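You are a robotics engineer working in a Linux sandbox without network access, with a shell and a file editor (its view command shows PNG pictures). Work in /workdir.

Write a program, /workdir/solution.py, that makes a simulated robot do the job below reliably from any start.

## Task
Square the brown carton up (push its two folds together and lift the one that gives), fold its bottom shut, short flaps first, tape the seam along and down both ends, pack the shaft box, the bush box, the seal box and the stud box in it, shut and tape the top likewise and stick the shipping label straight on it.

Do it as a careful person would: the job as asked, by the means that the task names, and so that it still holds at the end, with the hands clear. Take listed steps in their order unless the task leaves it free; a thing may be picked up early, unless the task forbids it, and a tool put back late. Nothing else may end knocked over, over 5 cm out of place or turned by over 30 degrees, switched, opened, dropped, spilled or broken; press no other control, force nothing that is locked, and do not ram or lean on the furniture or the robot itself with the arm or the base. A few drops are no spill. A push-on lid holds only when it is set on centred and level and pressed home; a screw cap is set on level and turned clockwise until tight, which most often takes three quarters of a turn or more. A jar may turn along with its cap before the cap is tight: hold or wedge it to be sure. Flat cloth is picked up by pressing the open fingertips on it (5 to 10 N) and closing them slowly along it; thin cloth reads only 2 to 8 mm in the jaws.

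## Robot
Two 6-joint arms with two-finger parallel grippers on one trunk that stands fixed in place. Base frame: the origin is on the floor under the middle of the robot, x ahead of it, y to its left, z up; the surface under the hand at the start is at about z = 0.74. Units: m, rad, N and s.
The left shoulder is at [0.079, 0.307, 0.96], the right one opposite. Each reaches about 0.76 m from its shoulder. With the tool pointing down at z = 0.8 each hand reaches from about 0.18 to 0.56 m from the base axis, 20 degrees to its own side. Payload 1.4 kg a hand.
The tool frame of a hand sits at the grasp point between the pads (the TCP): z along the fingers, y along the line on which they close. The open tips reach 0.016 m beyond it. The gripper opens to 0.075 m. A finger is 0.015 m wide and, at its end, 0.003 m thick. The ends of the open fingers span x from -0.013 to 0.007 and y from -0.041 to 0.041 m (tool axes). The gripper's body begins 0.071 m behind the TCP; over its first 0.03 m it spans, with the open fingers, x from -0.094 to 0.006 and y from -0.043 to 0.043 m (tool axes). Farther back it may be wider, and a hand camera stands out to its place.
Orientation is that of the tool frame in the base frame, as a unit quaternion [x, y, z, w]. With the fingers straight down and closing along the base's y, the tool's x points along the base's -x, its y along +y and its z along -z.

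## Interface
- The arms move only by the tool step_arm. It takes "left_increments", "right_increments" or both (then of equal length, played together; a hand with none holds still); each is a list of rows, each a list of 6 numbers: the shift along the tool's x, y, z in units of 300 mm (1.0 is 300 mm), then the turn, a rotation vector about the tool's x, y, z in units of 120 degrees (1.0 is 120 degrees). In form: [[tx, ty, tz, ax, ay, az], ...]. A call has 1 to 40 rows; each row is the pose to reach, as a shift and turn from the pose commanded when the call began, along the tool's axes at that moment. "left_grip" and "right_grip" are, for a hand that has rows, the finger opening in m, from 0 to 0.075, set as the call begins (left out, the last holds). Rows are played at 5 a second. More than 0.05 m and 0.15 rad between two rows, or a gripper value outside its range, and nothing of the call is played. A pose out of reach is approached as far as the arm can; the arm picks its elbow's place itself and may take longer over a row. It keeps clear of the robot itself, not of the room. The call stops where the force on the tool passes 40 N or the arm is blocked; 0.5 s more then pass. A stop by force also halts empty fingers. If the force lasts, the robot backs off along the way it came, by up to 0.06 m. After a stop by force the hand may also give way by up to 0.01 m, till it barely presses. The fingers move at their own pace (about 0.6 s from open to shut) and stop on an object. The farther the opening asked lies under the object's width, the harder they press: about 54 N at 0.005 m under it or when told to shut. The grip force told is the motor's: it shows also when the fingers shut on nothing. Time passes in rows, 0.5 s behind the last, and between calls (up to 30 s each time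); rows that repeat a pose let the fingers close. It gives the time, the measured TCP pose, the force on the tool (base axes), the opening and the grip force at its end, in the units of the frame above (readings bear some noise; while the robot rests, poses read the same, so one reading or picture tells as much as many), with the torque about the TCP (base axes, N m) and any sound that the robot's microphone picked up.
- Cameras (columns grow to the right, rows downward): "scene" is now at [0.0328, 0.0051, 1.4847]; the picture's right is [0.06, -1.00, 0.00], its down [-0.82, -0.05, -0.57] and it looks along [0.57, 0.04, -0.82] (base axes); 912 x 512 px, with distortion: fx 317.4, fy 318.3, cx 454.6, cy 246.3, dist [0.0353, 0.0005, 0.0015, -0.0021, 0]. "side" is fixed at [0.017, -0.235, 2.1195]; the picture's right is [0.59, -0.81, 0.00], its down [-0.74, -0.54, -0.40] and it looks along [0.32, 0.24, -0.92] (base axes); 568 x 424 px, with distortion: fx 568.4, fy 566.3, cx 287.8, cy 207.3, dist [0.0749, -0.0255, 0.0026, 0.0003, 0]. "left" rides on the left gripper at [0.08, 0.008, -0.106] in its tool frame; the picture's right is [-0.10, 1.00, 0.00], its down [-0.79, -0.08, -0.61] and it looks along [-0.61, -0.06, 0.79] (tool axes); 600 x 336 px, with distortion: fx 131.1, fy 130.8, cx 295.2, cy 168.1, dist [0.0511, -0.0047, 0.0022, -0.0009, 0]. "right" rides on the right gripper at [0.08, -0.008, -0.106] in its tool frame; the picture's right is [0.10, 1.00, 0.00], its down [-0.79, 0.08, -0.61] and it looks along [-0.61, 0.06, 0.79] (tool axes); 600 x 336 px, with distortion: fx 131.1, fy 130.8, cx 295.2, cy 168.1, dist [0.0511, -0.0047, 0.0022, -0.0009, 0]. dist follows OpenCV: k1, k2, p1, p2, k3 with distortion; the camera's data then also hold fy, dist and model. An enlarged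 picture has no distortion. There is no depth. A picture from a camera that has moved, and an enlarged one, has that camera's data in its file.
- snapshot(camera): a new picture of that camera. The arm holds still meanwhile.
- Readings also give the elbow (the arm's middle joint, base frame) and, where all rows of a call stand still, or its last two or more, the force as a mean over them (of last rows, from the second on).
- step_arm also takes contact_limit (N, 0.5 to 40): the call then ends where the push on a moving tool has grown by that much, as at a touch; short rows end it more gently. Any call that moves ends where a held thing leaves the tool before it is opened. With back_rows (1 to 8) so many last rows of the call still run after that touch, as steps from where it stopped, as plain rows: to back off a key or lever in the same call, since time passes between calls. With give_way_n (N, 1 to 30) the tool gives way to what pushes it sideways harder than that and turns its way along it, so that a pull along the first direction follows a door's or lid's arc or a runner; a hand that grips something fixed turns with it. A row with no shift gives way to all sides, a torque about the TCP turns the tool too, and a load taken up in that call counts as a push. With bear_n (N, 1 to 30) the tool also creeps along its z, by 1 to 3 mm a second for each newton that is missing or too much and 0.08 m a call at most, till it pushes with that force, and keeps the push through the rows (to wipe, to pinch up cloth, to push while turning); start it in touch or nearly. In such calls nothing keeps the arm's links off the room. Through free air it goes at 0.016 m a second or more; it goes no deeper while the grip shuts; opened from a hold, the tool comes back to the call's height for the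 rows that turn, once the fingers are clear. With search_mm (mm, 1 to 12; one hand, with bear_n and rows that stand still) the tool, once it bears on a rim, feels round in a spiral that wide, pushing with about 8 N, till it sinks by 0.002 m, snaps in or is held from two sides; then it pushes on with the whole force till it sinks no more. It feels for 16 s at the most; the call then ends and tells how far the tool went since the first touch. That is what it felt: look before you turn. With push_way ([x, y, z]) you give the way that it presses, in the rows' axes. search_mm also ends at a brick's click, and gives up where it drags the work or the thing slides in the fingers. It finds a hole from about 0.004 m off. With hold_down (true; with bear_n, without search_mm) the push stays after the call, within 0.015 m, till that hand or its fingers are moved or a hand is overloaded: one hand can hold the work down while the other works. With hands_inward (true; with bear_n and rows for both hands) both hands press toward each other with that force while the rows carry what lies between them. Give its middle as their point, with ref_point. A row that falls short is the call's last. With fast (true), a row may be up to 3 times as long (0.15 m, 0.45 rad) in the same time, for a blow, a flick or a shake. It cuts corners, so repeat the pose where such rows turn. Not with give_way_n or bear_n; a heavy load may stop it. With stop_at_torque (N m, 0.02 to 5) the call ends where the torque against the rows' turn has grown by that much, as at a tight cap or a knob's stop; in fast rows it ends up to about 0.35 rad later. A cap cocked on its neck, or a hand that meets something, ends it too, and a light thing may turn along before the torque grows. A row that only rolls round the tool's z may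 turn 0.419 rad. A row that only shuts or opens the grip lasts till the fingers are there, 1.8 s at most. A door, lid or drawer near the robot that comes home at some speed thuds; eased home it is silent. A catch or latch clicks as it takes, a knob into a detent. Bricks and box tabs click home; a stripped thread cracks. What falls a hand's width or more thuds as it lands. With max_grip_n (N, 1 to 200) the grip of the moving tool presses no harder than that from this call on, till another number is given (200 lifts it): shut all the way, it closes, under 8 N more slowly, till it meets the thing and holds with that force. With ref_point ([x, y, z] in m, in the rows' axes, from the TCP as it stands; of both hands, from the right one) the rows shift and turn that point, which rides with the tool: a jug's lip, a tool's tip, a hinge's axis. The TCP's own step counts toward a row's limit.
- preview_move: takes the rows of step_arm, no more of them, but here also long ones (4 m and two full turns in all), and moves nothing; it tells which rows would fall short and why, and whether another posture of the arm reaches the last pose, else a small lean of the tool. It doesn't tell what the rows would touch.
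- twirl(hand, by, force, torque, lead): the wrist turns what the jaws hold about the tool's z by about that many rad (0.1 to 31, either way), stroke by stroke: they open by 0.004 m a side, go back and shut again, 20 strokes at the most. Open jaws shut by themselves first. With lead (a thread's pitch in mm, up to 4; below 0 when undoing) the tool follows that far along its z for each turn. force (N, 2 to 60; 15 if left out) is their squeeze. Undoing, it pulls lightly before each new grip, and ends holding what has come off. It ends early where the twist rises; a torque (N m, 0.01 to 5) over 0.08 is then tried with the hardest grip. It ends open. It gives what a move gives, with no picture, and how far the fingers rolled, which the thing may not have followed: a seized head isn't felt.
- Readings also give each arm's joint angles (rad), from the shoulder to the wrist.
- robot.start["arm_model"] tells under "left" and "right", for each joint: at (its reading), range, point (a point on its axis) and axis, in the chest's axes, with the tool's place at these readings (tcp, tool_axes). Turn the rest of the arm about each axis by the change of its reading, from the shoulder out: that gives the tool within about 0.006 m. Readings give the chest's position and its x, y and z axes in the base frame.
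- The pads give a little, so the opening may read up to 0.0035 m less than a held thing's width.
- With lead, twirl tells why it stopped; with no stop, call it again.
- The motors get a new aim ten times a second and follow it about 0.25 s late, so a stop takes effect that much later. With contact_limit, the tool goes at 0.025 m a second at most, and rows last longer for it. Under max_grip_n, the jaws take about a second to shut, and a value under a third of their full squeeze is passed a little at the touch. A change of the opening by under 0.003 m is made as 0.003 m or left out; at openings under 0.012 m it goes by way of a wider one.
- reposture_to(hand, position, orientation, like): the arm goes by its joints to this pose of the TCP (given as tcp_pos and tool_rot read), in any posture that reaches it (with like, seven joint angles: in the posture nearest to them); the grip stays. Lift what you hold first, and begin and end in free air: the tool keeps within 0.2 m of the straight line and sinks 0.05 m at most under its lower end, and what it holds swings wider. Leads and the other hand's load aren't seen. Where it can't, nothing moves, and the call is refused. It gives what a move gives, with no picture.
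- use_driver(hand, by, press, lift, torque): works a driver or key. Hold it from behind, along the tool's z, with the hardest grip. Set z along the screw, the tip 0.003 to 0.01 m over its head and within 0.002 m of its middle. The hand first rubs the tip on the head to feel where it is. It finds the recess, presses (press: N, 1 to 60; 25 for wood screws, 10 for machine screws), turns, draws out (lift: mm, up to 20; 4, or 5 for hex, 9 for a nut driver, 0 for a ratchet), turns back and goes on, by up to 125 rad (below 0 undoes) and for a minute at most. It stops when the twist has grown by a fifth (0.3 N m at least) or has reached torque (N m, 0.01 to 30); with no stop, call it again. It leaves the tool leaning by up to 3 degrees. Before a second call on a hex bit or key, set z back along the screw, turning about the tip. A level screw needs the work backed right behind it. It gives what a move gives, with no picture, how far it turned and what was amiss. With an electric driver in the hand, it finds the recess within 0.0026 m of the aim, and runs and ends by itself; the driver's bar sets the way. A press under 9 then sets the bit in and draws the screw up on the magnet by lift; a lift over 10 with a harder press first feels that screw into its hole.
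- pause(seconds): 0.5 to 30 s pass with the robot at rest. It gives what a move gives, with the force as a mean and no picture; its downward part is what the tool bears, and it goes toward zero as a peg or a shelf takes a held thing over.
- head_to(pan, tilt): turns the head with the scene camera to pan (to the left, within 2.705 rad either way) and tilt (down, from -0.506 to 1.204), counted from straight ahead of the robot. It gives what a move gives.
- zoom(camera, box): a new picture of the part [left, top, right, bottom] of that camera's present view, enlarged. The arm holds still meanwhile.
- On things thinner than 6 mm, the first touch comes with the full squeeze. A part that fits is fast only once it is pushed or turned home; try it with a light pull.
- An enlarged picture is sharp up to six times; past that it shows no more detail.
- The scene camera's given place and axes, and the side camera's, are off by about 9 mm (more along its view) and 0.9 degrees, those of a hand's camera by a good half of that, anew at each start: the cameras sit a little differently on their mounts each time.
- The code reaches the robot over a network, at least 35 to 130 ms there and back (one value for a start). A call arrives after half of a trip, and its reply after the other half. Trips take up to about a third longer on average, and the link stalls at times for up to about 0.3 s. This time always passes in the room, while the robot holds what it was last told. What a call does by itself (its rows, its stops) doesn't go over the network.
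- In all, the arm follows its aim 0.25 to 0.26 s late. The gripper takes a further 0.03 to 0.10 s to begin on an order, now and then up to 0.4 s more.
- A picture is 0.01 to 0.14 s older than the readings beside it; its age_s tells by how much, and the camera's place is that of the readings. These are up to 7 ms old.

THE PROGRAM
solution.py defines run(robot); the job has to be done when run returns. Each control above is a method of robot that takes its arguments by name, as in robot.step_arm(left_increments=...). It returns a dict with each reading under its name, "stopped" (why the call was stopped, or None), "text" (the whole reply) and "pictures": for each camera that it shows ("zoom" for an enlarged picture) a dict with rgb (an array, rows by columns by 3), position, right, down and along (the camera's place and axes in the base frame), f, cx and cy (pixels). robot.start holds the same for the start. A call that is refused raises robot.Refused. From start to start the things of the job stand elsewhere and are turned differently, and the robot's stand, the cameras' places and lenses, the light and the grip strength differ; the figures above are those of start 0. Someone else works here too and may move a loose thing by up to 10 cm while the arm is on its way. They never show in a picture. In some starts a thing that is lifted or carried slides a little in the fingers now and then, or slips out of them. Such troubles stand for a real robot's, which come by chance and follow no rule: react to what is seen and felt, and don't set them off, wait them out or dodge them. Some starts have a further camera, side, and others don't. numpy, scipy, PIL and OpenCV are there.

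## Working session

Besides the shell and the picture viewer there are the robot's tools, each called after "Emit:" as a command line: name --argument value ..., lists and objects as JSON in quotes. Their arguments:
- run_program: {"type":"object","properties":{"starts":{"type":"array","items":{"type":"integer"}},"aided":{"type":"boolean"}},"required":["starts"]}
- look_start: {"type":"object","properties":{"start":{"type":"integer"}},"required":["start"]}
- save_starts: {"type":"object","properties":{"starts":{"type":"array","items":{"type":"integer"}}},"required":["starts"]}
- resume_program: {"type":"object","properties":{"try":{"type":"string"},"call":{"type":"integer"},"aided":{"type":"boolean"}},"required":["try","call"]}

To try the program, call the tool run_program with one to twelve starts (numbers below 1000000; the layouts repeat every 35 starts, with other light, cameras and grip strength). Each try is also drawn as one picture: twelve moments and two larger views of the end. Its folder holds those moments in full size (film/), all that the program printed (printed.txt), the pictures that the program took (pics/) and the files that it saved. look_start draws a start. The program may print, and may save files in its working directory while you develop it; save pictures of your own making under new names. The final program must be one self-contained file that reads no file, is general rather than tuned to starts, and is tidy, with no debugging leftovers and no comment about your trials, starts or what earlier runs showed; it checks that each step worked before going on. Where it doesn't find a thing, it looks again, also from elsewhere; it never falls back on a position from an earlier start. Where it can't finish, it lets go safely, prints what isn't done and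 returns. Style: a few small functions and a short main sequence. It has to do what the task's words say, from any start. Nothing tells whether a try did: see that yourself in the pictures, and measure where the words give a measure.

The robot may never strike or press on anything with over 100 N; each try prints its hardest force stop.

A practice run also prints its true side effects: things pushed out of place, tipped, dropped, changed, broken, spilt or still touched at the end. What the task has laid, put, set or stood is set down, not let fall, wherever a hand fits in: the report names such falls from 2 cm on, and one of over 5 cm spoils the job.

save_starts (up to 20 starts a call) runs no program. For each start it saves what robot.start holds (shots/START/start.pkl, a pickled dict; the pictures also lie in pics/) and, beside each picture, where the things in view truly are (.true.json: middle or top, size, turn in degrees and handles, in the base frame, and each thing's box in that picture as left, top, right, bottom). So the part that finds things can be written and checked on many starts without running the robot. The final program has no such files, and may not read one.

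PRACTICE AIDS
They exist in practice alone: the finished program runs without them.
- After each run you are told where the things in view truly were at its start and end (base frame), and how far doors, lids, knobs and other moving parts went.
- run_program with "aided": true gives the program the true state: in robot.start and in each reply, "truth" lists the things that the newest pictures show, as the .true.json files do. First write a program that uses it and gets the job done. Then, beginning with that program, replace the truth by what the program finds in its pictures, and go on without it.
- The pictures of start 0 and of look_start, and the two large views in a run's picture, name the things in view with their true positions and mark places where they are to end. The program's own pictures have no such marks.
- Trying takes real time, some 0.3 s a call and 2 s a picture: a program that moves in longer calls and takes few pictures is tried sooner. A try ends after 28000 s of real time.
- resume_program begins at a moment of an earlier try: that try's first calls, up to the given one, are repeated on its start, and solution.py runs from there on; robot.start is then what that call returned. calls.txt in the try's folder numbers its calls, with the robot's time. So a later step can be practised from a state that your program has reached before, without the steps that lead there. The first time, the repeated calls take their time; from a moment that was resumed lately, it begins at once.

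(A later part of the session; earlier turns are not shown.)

```bash
cd /workdir && cp -r src src_088 && wc -l src/*.py && for s in 152 162 164 165 170 173 175 177 183; do echo "#### $s"; grep -nE 'RETRY|STOP|VISION BAD|^== ' runs/088_start$s/o.txt | cut -c1-170 | tail -40; done
```

```text
   290 src/a_kin.py
   202 src/b_rig.py
    56 src/c_things.py
   660 src/d_see.py
  1338 src/e_job.py
  2546 total
#### 152
399:  VISION BAD flap near 717
401:RETRY 717 a place is out of reach None
404:  VISION BAD flap far 719
405:  VISION BAD flap near 719
406:RETRY 719 a place is out of reach None
409:  VISION BAD flap far 721
410:  VISION BAD flap near 721
431:== 15 taping the top: call 722 t 1146 cpu 123 real 4464
434:  VISION BAD flap far 723
435:  VISION BAD flap near 723
436:RETRY 723 a place is out of reach None
439:  VISION BAD flap far 725
440:  VISION BAD flap near 725
441:RETRY 725 a place is out of reach None
444:  VISION BAD flap far 727
445:  VISION BAD flap near 727
467:== 16 putting the tape gun back: call 728 t 1146 cpu 129 real 4490
472:  STOP 752 None ['row 6 (row 6: the arm would meet the other arm; short by 0.005 m and 0.017 rad)']
474:  STOP 754 None ['row 1 (row 1: the arm would meet the other arm; short by 0.027 m and 0.035 rad)']
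476:  STOP 756 None ['row 1 (row 1: the arm would meet the other arm; short by 0.028 m and 0.035 rad)']
477:RETRY 756 an arm was stopped on its way None
481:  STOP 767 None ['row 19 (row 19: the arm would meet the other arm; short by 0.004 m and 0.0 rad)']
482:  STOP 769 None ['row 1 (row 1: the arm would meet the other arm; short by 0.023 m and 0.052 rad)']
483:  STOP 771 None ['row 1 (row 1: the arm would meet the other arm; short by 0.026 m and 0.052 rad)']
484:RETRY 771 an arm was stopped on its way None
487:  STOP 781 None ['row 19 (row 19: the arm would meet the other arm; short by 0.036 m and 0.087 rad)']
488:  STOP 783 None ['row 1 (row 1: the arm would meet the other arm; short by 0.023 m and 0.035 rad)']
489:  STOP 785 None ['row 1 (row 1: the arm would meet the other arm; short by 0.024 m and 0.052 rad)']
511:== 17 sticking the label on: call 792 t 1275 cpu 141 real 4871
514:  STOP 795 None ['row 18 (row 18: the arm would meet the other arm; short by 0.004 m and 0.0 rad)']
515:  STOP 797 None ['row 1 (row 1: the arm would meet the other arm; short by 0.025 m and 0.052 rad)']
516:  STOP 799 None ['row 1 (row 1: the arm would meet the other arm; short by 0.026 m and 0.052 rad)']
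517:RETRY 799 an arm was stopped on its way None
520:  STOP 809 None ['row 18 (row 18: the arm would meet the other arm; short by 0.005 m and 0.017 rad)']
521:  STOP 811 None ['row 1 (row 1: the arm would meet the other arm; short by 0.027 m and 0.052 rad)']
522:  STOP 813 None ['row 1 (row 1: the arm would meet the other arm; short by 0.028 m and 0.052 rad)']
523:RETRY 813 an arm was stopped on its way None
526:  STOP 823 None ['row 19 (row 19: the arm would meet the other arm; short by 0.038 m and 0.087 rad)']
527:  STOP 825 None ['row 1 (row 1: the arm would meet the other arm; short by 0.024 m and 0.035 rad)']
528:  STOP 827 None ['row 1 (row 1: the arm would meet the other arm; short by 0.025 m and 0.052 rad)']
#### 162
1:== 0 looking over the table: call 0 t 0 cpu 1 real 0
19:== 1 readying the tape gun: call 22 t 12 cpu 6 real 83
29:== 2 clearing the table: call 52 t 68 cpu 9 real 261
85:== 3 squaring the carton: call 122 t 186 cpu 49 real 713
197:== 4 turning it bottom up: call 277 t 417 cpu 71 real 1538
209:== 5 folding the short bottom flaps: call 291 t 439 cpu 73 real 1619
227:== 6 folding the long bottom flaps: call 317 t 510 cpu 77 real 1883
251:== 7 taping the bottom: call 365 t 581 cpu 83 real 2118
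282:  STOP 409 None ['row 6 (row 6: the arm would meet the other arm; short by 0.008 m and 0.0 rad)']
324:== 8 standing it upright: call 462 t 713 cpu 96 real 2746
345:  STOP 507 stopped in row 2 (left hand): the arm was blocked; the commanded pose is now the measured one []
356:== 9 packing the shaft box: call 522 t 818 cpu 108 real 3107
366:== 10 packing the bush box: call 546 t 850 cpu 111 real 3223
377:== 11 packing the seal box: call 572 t 891 cpu 114 real 3368
393:== 12 packing the stud box: call 610 t 936 cpu 118 real 3567
409:== 13 folding the short top flaps: call 662 t 1005 cpu 124 real 3831
422:  STOP 682 stopped in row 6 (left hand): the force on the tool passed its limit at 42 N (the readings are from  []
423:  STOP 683 stopped in row 4 (left hand): the force on the tool passed its limit at 40 N (the readings are from  []
441:  STOP 742 stopped in row 7 (left hand): the force on the tool passed its limit at 44 N (the readings are from  []
459:  STOP 801 stopped in row 6 (left hand): the force on the tool passed its limit at 42 N (the readings are from  []
460:  STOP 802 stopped in row 4 (left hand): the force on the tool passed its limit at 40 N (the readings are from  []
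465:RETRY 828 the short flaps would not stay in None
481:  STOP 864 stopped in row 6 (left hand): the force on the tool passed its limit at 43 N (the readings are from  []
499:  STOP 924 stopped in row 7 (left hand): the force on the tool passed its limit at 42 N (the readings are from  []
500:  STOP 925 stopped in row 4 (left hand): the force on the tool passed its limit at 42 N (the readings are from  []
#### 164
1:== 0 looking over the table: call 0 t 0 cpu 1 real 0
19:== 1 readying the tape gun: call 22 t 12 cpu 6 real 77
33:== 2 clearing the table: call 64 t 94 cpu 10 real 337
98:== 3 squaring the carton: call 155 t 230 cpu 47 real 898
126:== 4 turning it bottom up: call 184 t 304 cpu 51 real 1179
138:== 5 folding the short bottom flaps: call 198 t 328 cpu 54 real 1276
164:== 6 folding the long bottom flaps: call 237 t 416 cpu 59 real 1591
169:  VISION BAD flap left 252
189:== 7 taping the bottom: call 284 t 486 cpu 64 real 1832
257:== 8 standing it upright: call 377 t 615 cpu 76 real 2456
289:== 9 packing the shaft box: call 433 t 711 cpu 86 real 2774
308:== 10 packing the bush box: call 465 t 754 cpu 90 real 2946
319:== 11 packing the seal box: call 492 t 793 cpu 93 real 3076
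331:== 12 packing the stud box: call 527 t 836 cpu 96 real 3244
360:RETRY 617 the stud box is not to be seen as it should be None
373:RETRY 650 the stud box is not to be seen as it should be None
398:== 13 folding the short top flaps: call 664 t 978 cpu 118 real 3704
417:== 14 folding the long top flaps: call 710 t 1085 cpu 125 real 4147
442:== 15 taping the top: call 770 t 1170 cpu 134 real 4454
473:  STOP 814 None ['row 6 (row 6: the arm would meet the other arm; short by 0.008 m and 0.0 rad)']
512:RETRY 864 the tape did not stay on all the way None
519:  VISION BAD flap far 876
520:  VISION BAD flap right 876
579:== 16 putting the tape gun back: call 956 t 1416 cpu 157 real 5657
594:  STOP 998 stopped in row 4 (right hand): the held thing left the tool; the commanded pose is now the measured  []
601:== 17 sticking the label on: call 1019 t 1531 cpu 163 real 6043
616:  STOP 1060 None ["row 1 (row 1: the arm would meet the robot's body; short by 0.007 m and 0.0 rad)"]
620:  VISION BAD laid 1077
623:  VISION BAD laid 1085
626:  VISION BAD laid 1092
629:  VISION BAD laid 1100
630:RETRY 1101 the label could not be laid straight None
637:  STOP 1111 None ["row 3 (row 3: the arm would meet the robot's body; short by 0.004 m and 0.0 rad)"]
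638:  STOP 1112 None ["row 1 (row 1: the arm would meet the robot's body; short by 0.005 m and 0.0 rad)"]
639:  STOP 1113 None ["row 1 (row 1: the arm would meet the robot's body; short by 0.005 m and 0.0 rad)"]
640:  STOP 1115 None ["row 1 (row 1: the arm would meet the robot's body; short by 0.005 m and 0.0 rad)"]
642:  STOP 1116 None ["row 2 (row 2: the arm would meet the robot's body; short by 0.003 m and 0.0 rad)"]
645:  VISION BAD laid 1130
648:  VISION BAD laid 1138
#### 165
1:== 0 looking over the table: call 0 t 0 cpu 1 real 0
19:== 1 readying the tape gun: call 22 t 11 cpu 5 real 81
29:== 2 clearing the table: call 52 t 68 cpu 8 real 275
88:== 3 squaring the carton: call 127 t 202 cpu 45 real 799
115:== 4 turning it bottom up: call 154 t 274 cpu 48 real 1081
127:== 5 folding the short bottom flaps: call 168 t 297 cpu 51 real 1176
153:== 6 folding the long bottom flaps: call 207 t 385 cpu 56 real 1510
220:RETRY 382 the long flaps would not stay down None
283:RETRY 555 the long flaps would not stay down None
#### 170
1:== 0 looking over the table: call 0 t 0 cpu 1 real 0
19:== 1 readying the tape gun: call 22 t 12 cpu 6 real 81
29:== 2 clearing the table: call 52 t 74 cpu 9 real 290
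98:== 3 squaring the carton: call 138 t 207 cpu 43 real 741
125:== 4 turning it bottom up: call 165 t 281 cpu 47 real 1029
129:  STOP 167 stopped in row 7 (left hand): the arm was blocked; the commanded pose is now the measured one []
138:== 5 folding the short bottom flaps: call 180 t 306 cpu 49 real 1125
156:== 6 folding the long bottom flaps: call 207 t 379 cpu 53 real 1414
161:  VISION BAD flap left 223
181:== 7 taping the bottom: call 255 t 451 cpu 57 real 1658
252:== 8 standing it upright: call 350 t 579 cpu 69 real 2275
298:RETRY 453 the carton is not to be seen as it should be None
312:RETRY 472 the carton is not to be seen as it should be None
#### 173
447:== 16 putting the tape gun back: call 728 t 1178 cpu 131 real 4688
462:== 17 sticking the label on: call 763 t 1240 cpu 136 real 4879
469:  STOP 771 None ["row 1 (row 1: the arm would meet the robot's body; short by 0.005 m and 0.017 rad)"]
470:  STOP 772 None ["row 1 (row 1: the arm would meet the robot's body; short by 0.008 m and 0.017 rad)"]
471:  STOP 774 None ["row 1 (row 1: the arm would meet the robot's body; short by 0.003 m and 0.0 rad)"]
473:  STOP 775 None ["row 1 (row 1: the arm would meet the robot's body; short by 0.005 m and 0.017 rad)"]
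474:  STOP 776 None ["row 1 (row 1: the arm would meet the robot's body; short by 0.006 m and 0.017 rad)"]
475:  STOP 777 None ["row 1 (row 1: the arm would meet the robot's body; short by 0.005 m and 0.017 rad)"]
476:  STOP 779 None ["row 1 (row 1: the arm would meet the robot's body; short by 0.005 m and 0.017 rad)"]
477:  STOP 780 None ["row 1 (row 1: the arm would meet the robot's body; short by 0.005 m and 0.017 rad)"]
478:  STOP 781 None ["row 1 (row 1: the arm would meet the robot's body; short by 0.006 m and 0.017 rad)"]
481:  VISION BAD laid 792
484:  VISION BAD laid 800
487:  VISION BAD laid 807
490:  VISION BAD laid 815
491:RETRY 816 the label could not be laid straight None
498:  STOP 827 None ["row 1 (row 1: the arm would meet the robot's body; short by 0.005 m and 0.017 rad)"]
499:  STOP 828 None ["row 1 (row 1: the arm would meet the robot's body; short by 0.008 m and 0.017 rad)"]
500:  STOP 830 None ["row 1 (row 1: the arm would meet the robot's body; short by 0.004 m and 0.0 rad)"]
502:  STOP 831 None ["row 1 (row 1: the arm would meet the robot's body; short by 0.005 m and 0.017 rad)"]
503:  STOP 832 None ["row 1 (row 1: the arm would meet the robot's body; short by 0.005 m and 0.017 rad)"]
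504:  STOP 833 None ["row 1 (row 1: the arm would meet the robot's body; short by 0.005 m and 0.017 rad)"]
505:  STOP 835 None ["row 1 (row 1: the arm would meet the robot's body; short by 0.005 m and 0.017 rad)"]
506:  STOP 836 None ["row 1 (row 1: the arm would meet the robot's body; short by 0.005 m and 0.017 rad)"]
507:  STOP 837 None ["row 1 (row 1: the arm would meet the robot's body; short by 0.005 m and 0.017 rad)"]
510:  VISION BAD laid 848
513:  VISION BAD laid 856
516:  VISION BAD laid 863
519:  VISION BAD laid 871
520:RETRY 872 the label could not be laid straight None
527:  STOP 883 None ["row 1 (row 1: the arm would meet the robot's body; short by 0.006 m and 0.017 rad)"]
528:  STOP 884 None ["row 1 (row 1: the arm would meet the robot's body; short by 0.007 m and 0.017 rad)"]
530:  STOP 887 None ["row 4 (row 4: the arm would meet the robot's body; short by 0.004 m and 0.017 rad)"]
531:  STOP 888 None ["row 1 (row 1: the arm would meet the robot's body; short by 0.006 m and 0.0 rad)"]
532:  STOP 889 None ["row 1 (row 1: the arm would meet the robot's body; short by 0.005 m and 0.0 rad)"]
533:  STOP 891 None ["row 1 (row 1: the arm would meet the robot's body; short by 0.004 m and 0.0 rad)"]
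534:  STOP 892 None ["row 1 (row 1: the arm would meet the robot's body; short by 0.005 m and 0.0 rad)"]
535:  STOP 893 None ["row 1 (row 1: the arm would meet the robot's body; short by 0.005 m and 0.0 rad)"]
540:== 18 pressing the label down: call 920 t 1445 cpu 152 real 5551
545:== 19 end: call 930 t 1481 real 5657
#### 175
1:== 0 looking over the table: call 0 t 0 cpu 1 real 0
19:== 1 readying the tape gun: call 22 t 11 cpu 6 real 85
29:== 2 clearing the table: call 52 t 74 cpu 10 real 294
100:== 3 squaring the carton: call 137 t 214 cpu 47 real 851
139:== 4 turning it bottom up: call 181 t 316 cpu 53 real 1219
151:== 5 folding the short bottom flaps: call 195 t 339 cpu 56 real 1323
169:== 6 folding the long bottom flaps: call 221 t 411 cpu 59 real 1598
212:== 7 taping the bottom: call 328 t 590 cpu 77 real 2183
281:== 8 standing it upright: call 421 t 718 cpu 91 real 2810
312:== 9 packing the shaft box: call 483 t 822 cpu 101 real 3162
330:== 10 packing the bush box: call 536 t 901 cpu 106 real 3423
343:== 11 packing the seal box: call 576 t 950 cpu 110 real 3617
355:== 12 packing the stud box: call 609 t 992 cpu 113 real 3810
370:== 13 folding the short top flaps: call 660 t 1059 cpu 118 real 4055
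403:== 14 folding the long top flaps: call 723 t 1179 cpu 125 real 4550
422:  STOP 763 stopped in row 10 (right hand): the force on the tool passed its limit at 40 N (the readings are fro []
478:== 15 taping the top: call 892 t 1456 cpu 144 real 5637
547:== 16 putting the tape gun back: call 984 t 1585 cpu 155 real 6335
#### 177
1:== 0 looking over the table: call 0 t 0 cpu 1 real 0
19:== 1 readying the tape gun: call 22 t 12 cpu 6 real 81
29:== 2 clearing the table: call 52 t 71 cpu 10 real 260
88:== 3 squaring the carton: call 128 t 208 cpu 48 real 782
115:== 4 turning it bottom up: call 155 t 282 cpu 51 real 1056
127:== 5 folding the short bottom flaps: call 169 t 308 cpu 54 real 1158
145:== 6 folding the long bottom flaps: call 195 t 383 cpu 57 real 1439
150:  VISION BAD flap left 211
170:== 7 taping the bottom: call 243 t 458 cpu 63 real 1687
240:== 8 standing it upright: call 336 t 588 cpu 75 real 2296
271:== 9 packing the shaft box: call 396 t 706 cpu 96 real 2652
291:== 10 packing the bush box: call 447 t 778 cpu 102 real 2939
305:== 11 packing the seal box: call 488 t 836 cpu 106 real 3134
317:== 12 packing the stud box: call 521 t 882 cpu 109 real 3300
328:== 13 folding the short top flaps: call 548 t 922 cpu 112 real 3457
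362:== 14 folding the long top flaps: call 615 t 1048 cpu 119 real 4009
461:== 15 taping the top: call 859 t 1469 cpu 152 real 5536
510:  STOP 924 None ['row 6 (row 6: the arm would meet the other arm; short by 0.004 m and 0.0 rad)']
512:  STOP 925 stopped in row 2 (left hand): the arm was blocked (hand on something outside); the commanded pose is []
513:  STOP 927 stopped in row 8 (right hand): the arm was blocked; the commanded pose is now the measured one ['row 7 (row 7: the arm would meet the other arm; short by 0
514:  STOP 928 stopped in row 8 (right hand): the arm was blocked; the commanded pose is now the measured one ['row 7 (row 7: the arm would meet the other arm; short by 0
515:  STOP 929 stopped in row 8 (right hand): the arm was blocked; the commanded pose is now the measured one ['row 7 (row 7: the arm would meet the other arm; short by 0
517:  STOP 930 stopped in row 11 (right hand): the arm was blocked; the commanded pose is now the measured one ['row 10 (row 10: the arm would meet the other arm; short b
518:  STOP 932 None ['row 6 (row 6: the arm would meet the other arm; short by 0.008 m and 0.035 rad)']
520:  STOP 933 stopped in row 1 (left hand): the arm was blocked (hand on something outside); the commanded pose is []
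521:  STOP 934 None ['row 8 (row 8: the arm would meet the other arm; short by 0.003 m and 0.017 rad)']
523:  STOP 935 stopped in row 1 (left hand): the arm was blocked (hand on something outside); the commanded pose is []
524:  STOP 937 None ['row 9 (row 9: the arm would meet the other arm; short by 0.003 m and 0.017 rad)']
526:  STOP 938 stopped in row 2 (left hand): the arm was blocked (hand on something outside); the commanded pose is []
527:  STOP 939 stopped in row 10 (left hand): the arm was blocked (hand on something outside); the commanded pose i []
528:  STOP 940 stopped in row 7 (right hand): the arm was blocked; the commanded pose is now the measured one ['row 6 (row 6: the arm would meet the other arm; short by 0
529:  STOP 942 stopped in row 7 (right hand): the arm was blocked; the commanded pose is now the measured one ['row 6 (row 6: the arm would meet the other arm; short by 0
531:  STOP 943 stopped in row 13 (right hand): the arm was blocked; the commanded pose is now the measured one ['row 12 (row 12: the arm would meet the other arm; short b
532:  STOP 944 None ['row 7 (row 7: the arm would meet the other arm; short by 0.008 m and 0.035 rad)', 'row 7 (row 7: the arm would meet the other arm; short by 0.013 m 
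534:RETRY 944 the roller missed the carton None
541:  VISION BAD flap right 966
#### 183
1:== 0 looking over the table: call 0 t 0 cpu 1 real 0
19:== 1 readying the tape gun: call 22 t 10 cpu 6 real 80
29:== 2 clearing the table: call 52 t 71 cpu 9 real 263
89:== 3 squaring the carton: call 128 t 211 cpu 44 real 804
116:== 4 turning it bottom up: call 155 t 288 cpu 48 real 1095
120:  STOP 157 stopped in row 7 (left hand): the arm was blocked; the commanded pose is now the measured one []
129:== 5 folding the short bottom flaps: call 170 t 313 cpu 51 real 1199
147:== 6 folding the long bottom flaps: call 197 t 388 cpu 54 real 1476
171:== 7 taping the bottom: call 245 t 462 cpu 59 real 1727
217:  STOP 308 None ['row 1 (row 1: the arm would meet the other arm; short by 0.009 m and 0.052 rad)']
220:  STOP 309 stopped in row 2 (left hand): the arm was blocked (hand on something outside); the commanded pose is []
221:  STOP 310 None ['row 9 (row 9: the arm would meet the other arm; short by 0.005 m and 0.017 rad)', 'row 9 (row 9: the arm would meet the other arm; short by 0.013 m 
223:  STOP 312 stopped in row 1 (left hand): the arm was blocked (hand on something outside); the commanded pose is []
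224:  STOP 313 None ['row 9 (row 9: the arm would meet the other arm; short by 0.006 m and 0.017 rad)']
226:  STOP 314 stopped in row 1 (left hand): the arm was blocked (hand on something outside); the commanded pose is []
227:  STOP 315 None ['row 9 (row 9: the arm would meet the other arm; short by 0.004 m and 0.017 rad)']
229:  STOP 317 stopped in row 2 (left hand): the arm was blocked (hand on something outside); the commanded pose is []
230:  STOP 318 None ['row 9 (row 9: the arm would meet the other arm; short by 0.006 m and 0.017 rad)']
232:  STOP 319 stopped in row 2 (left hand): the arm was blocked (hand on something outside); the commanded pose is []
233:  STOP 320 None ['row 11 (row 11: the arm would meet the other arm; short by 0.009 m and 0.035 rad)']
235:  STOP 322 stopped in row 10 (right hand): the force on the tool passed its limit at 40 N (the readings are fro []
236:  STOP 323 stopped in row 8 (left hand): the arm was blocked (hand on something outside); the commanded pose is []
237:  STOP 324 None ['row 7 (row 7: the arm would meet the other arm; short by 0.004 m and 0.017 rad)']
239:  STOP 325 None ['row 1 (row 1: the arm would meet the other arm; short by 0.005 m and 0.017 rad)']
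241:RETRY 325 the roller missed the carton None
248:  VISION BAD flap right 348
315:== 8 standing it upright: call 434 t 760 cpu 106 real 3142
336:  STOP 480 stopped in row 2 (left hand): the arm was blocked; the commanded pose is now the measured one []
347:== 9 packing the shaft box: call 495 t 874 cpu 118 real 3534
361:== 10 packing the bush box: call 531 t 926 cpu 121 real 3740
372:== 11 packing the seal box: call 558 t 964 cpu 124 real 3857
384:== 12 packing the stud box: call 593 t 1014 cpu 128 real 4047
398:== 13 folding the short top flaps: call 637 t 1079 cpu 132 real 4259
425:== 14 folding the long top flaps: call 692 t 1195 cpu 139 real 4738
456:== 15 taping the top: call 750 t 1278 cpu 146 real 5037
524:== 16 putting the tape gun back: call 842 t 1403 cpu 155 real 5691
541:== 17 sticking the label on: call 892 t 1501 cpu 162 real 6047
556:== 18 pressing the label down: call 946 t 1600 cpu 168 real 6409
```

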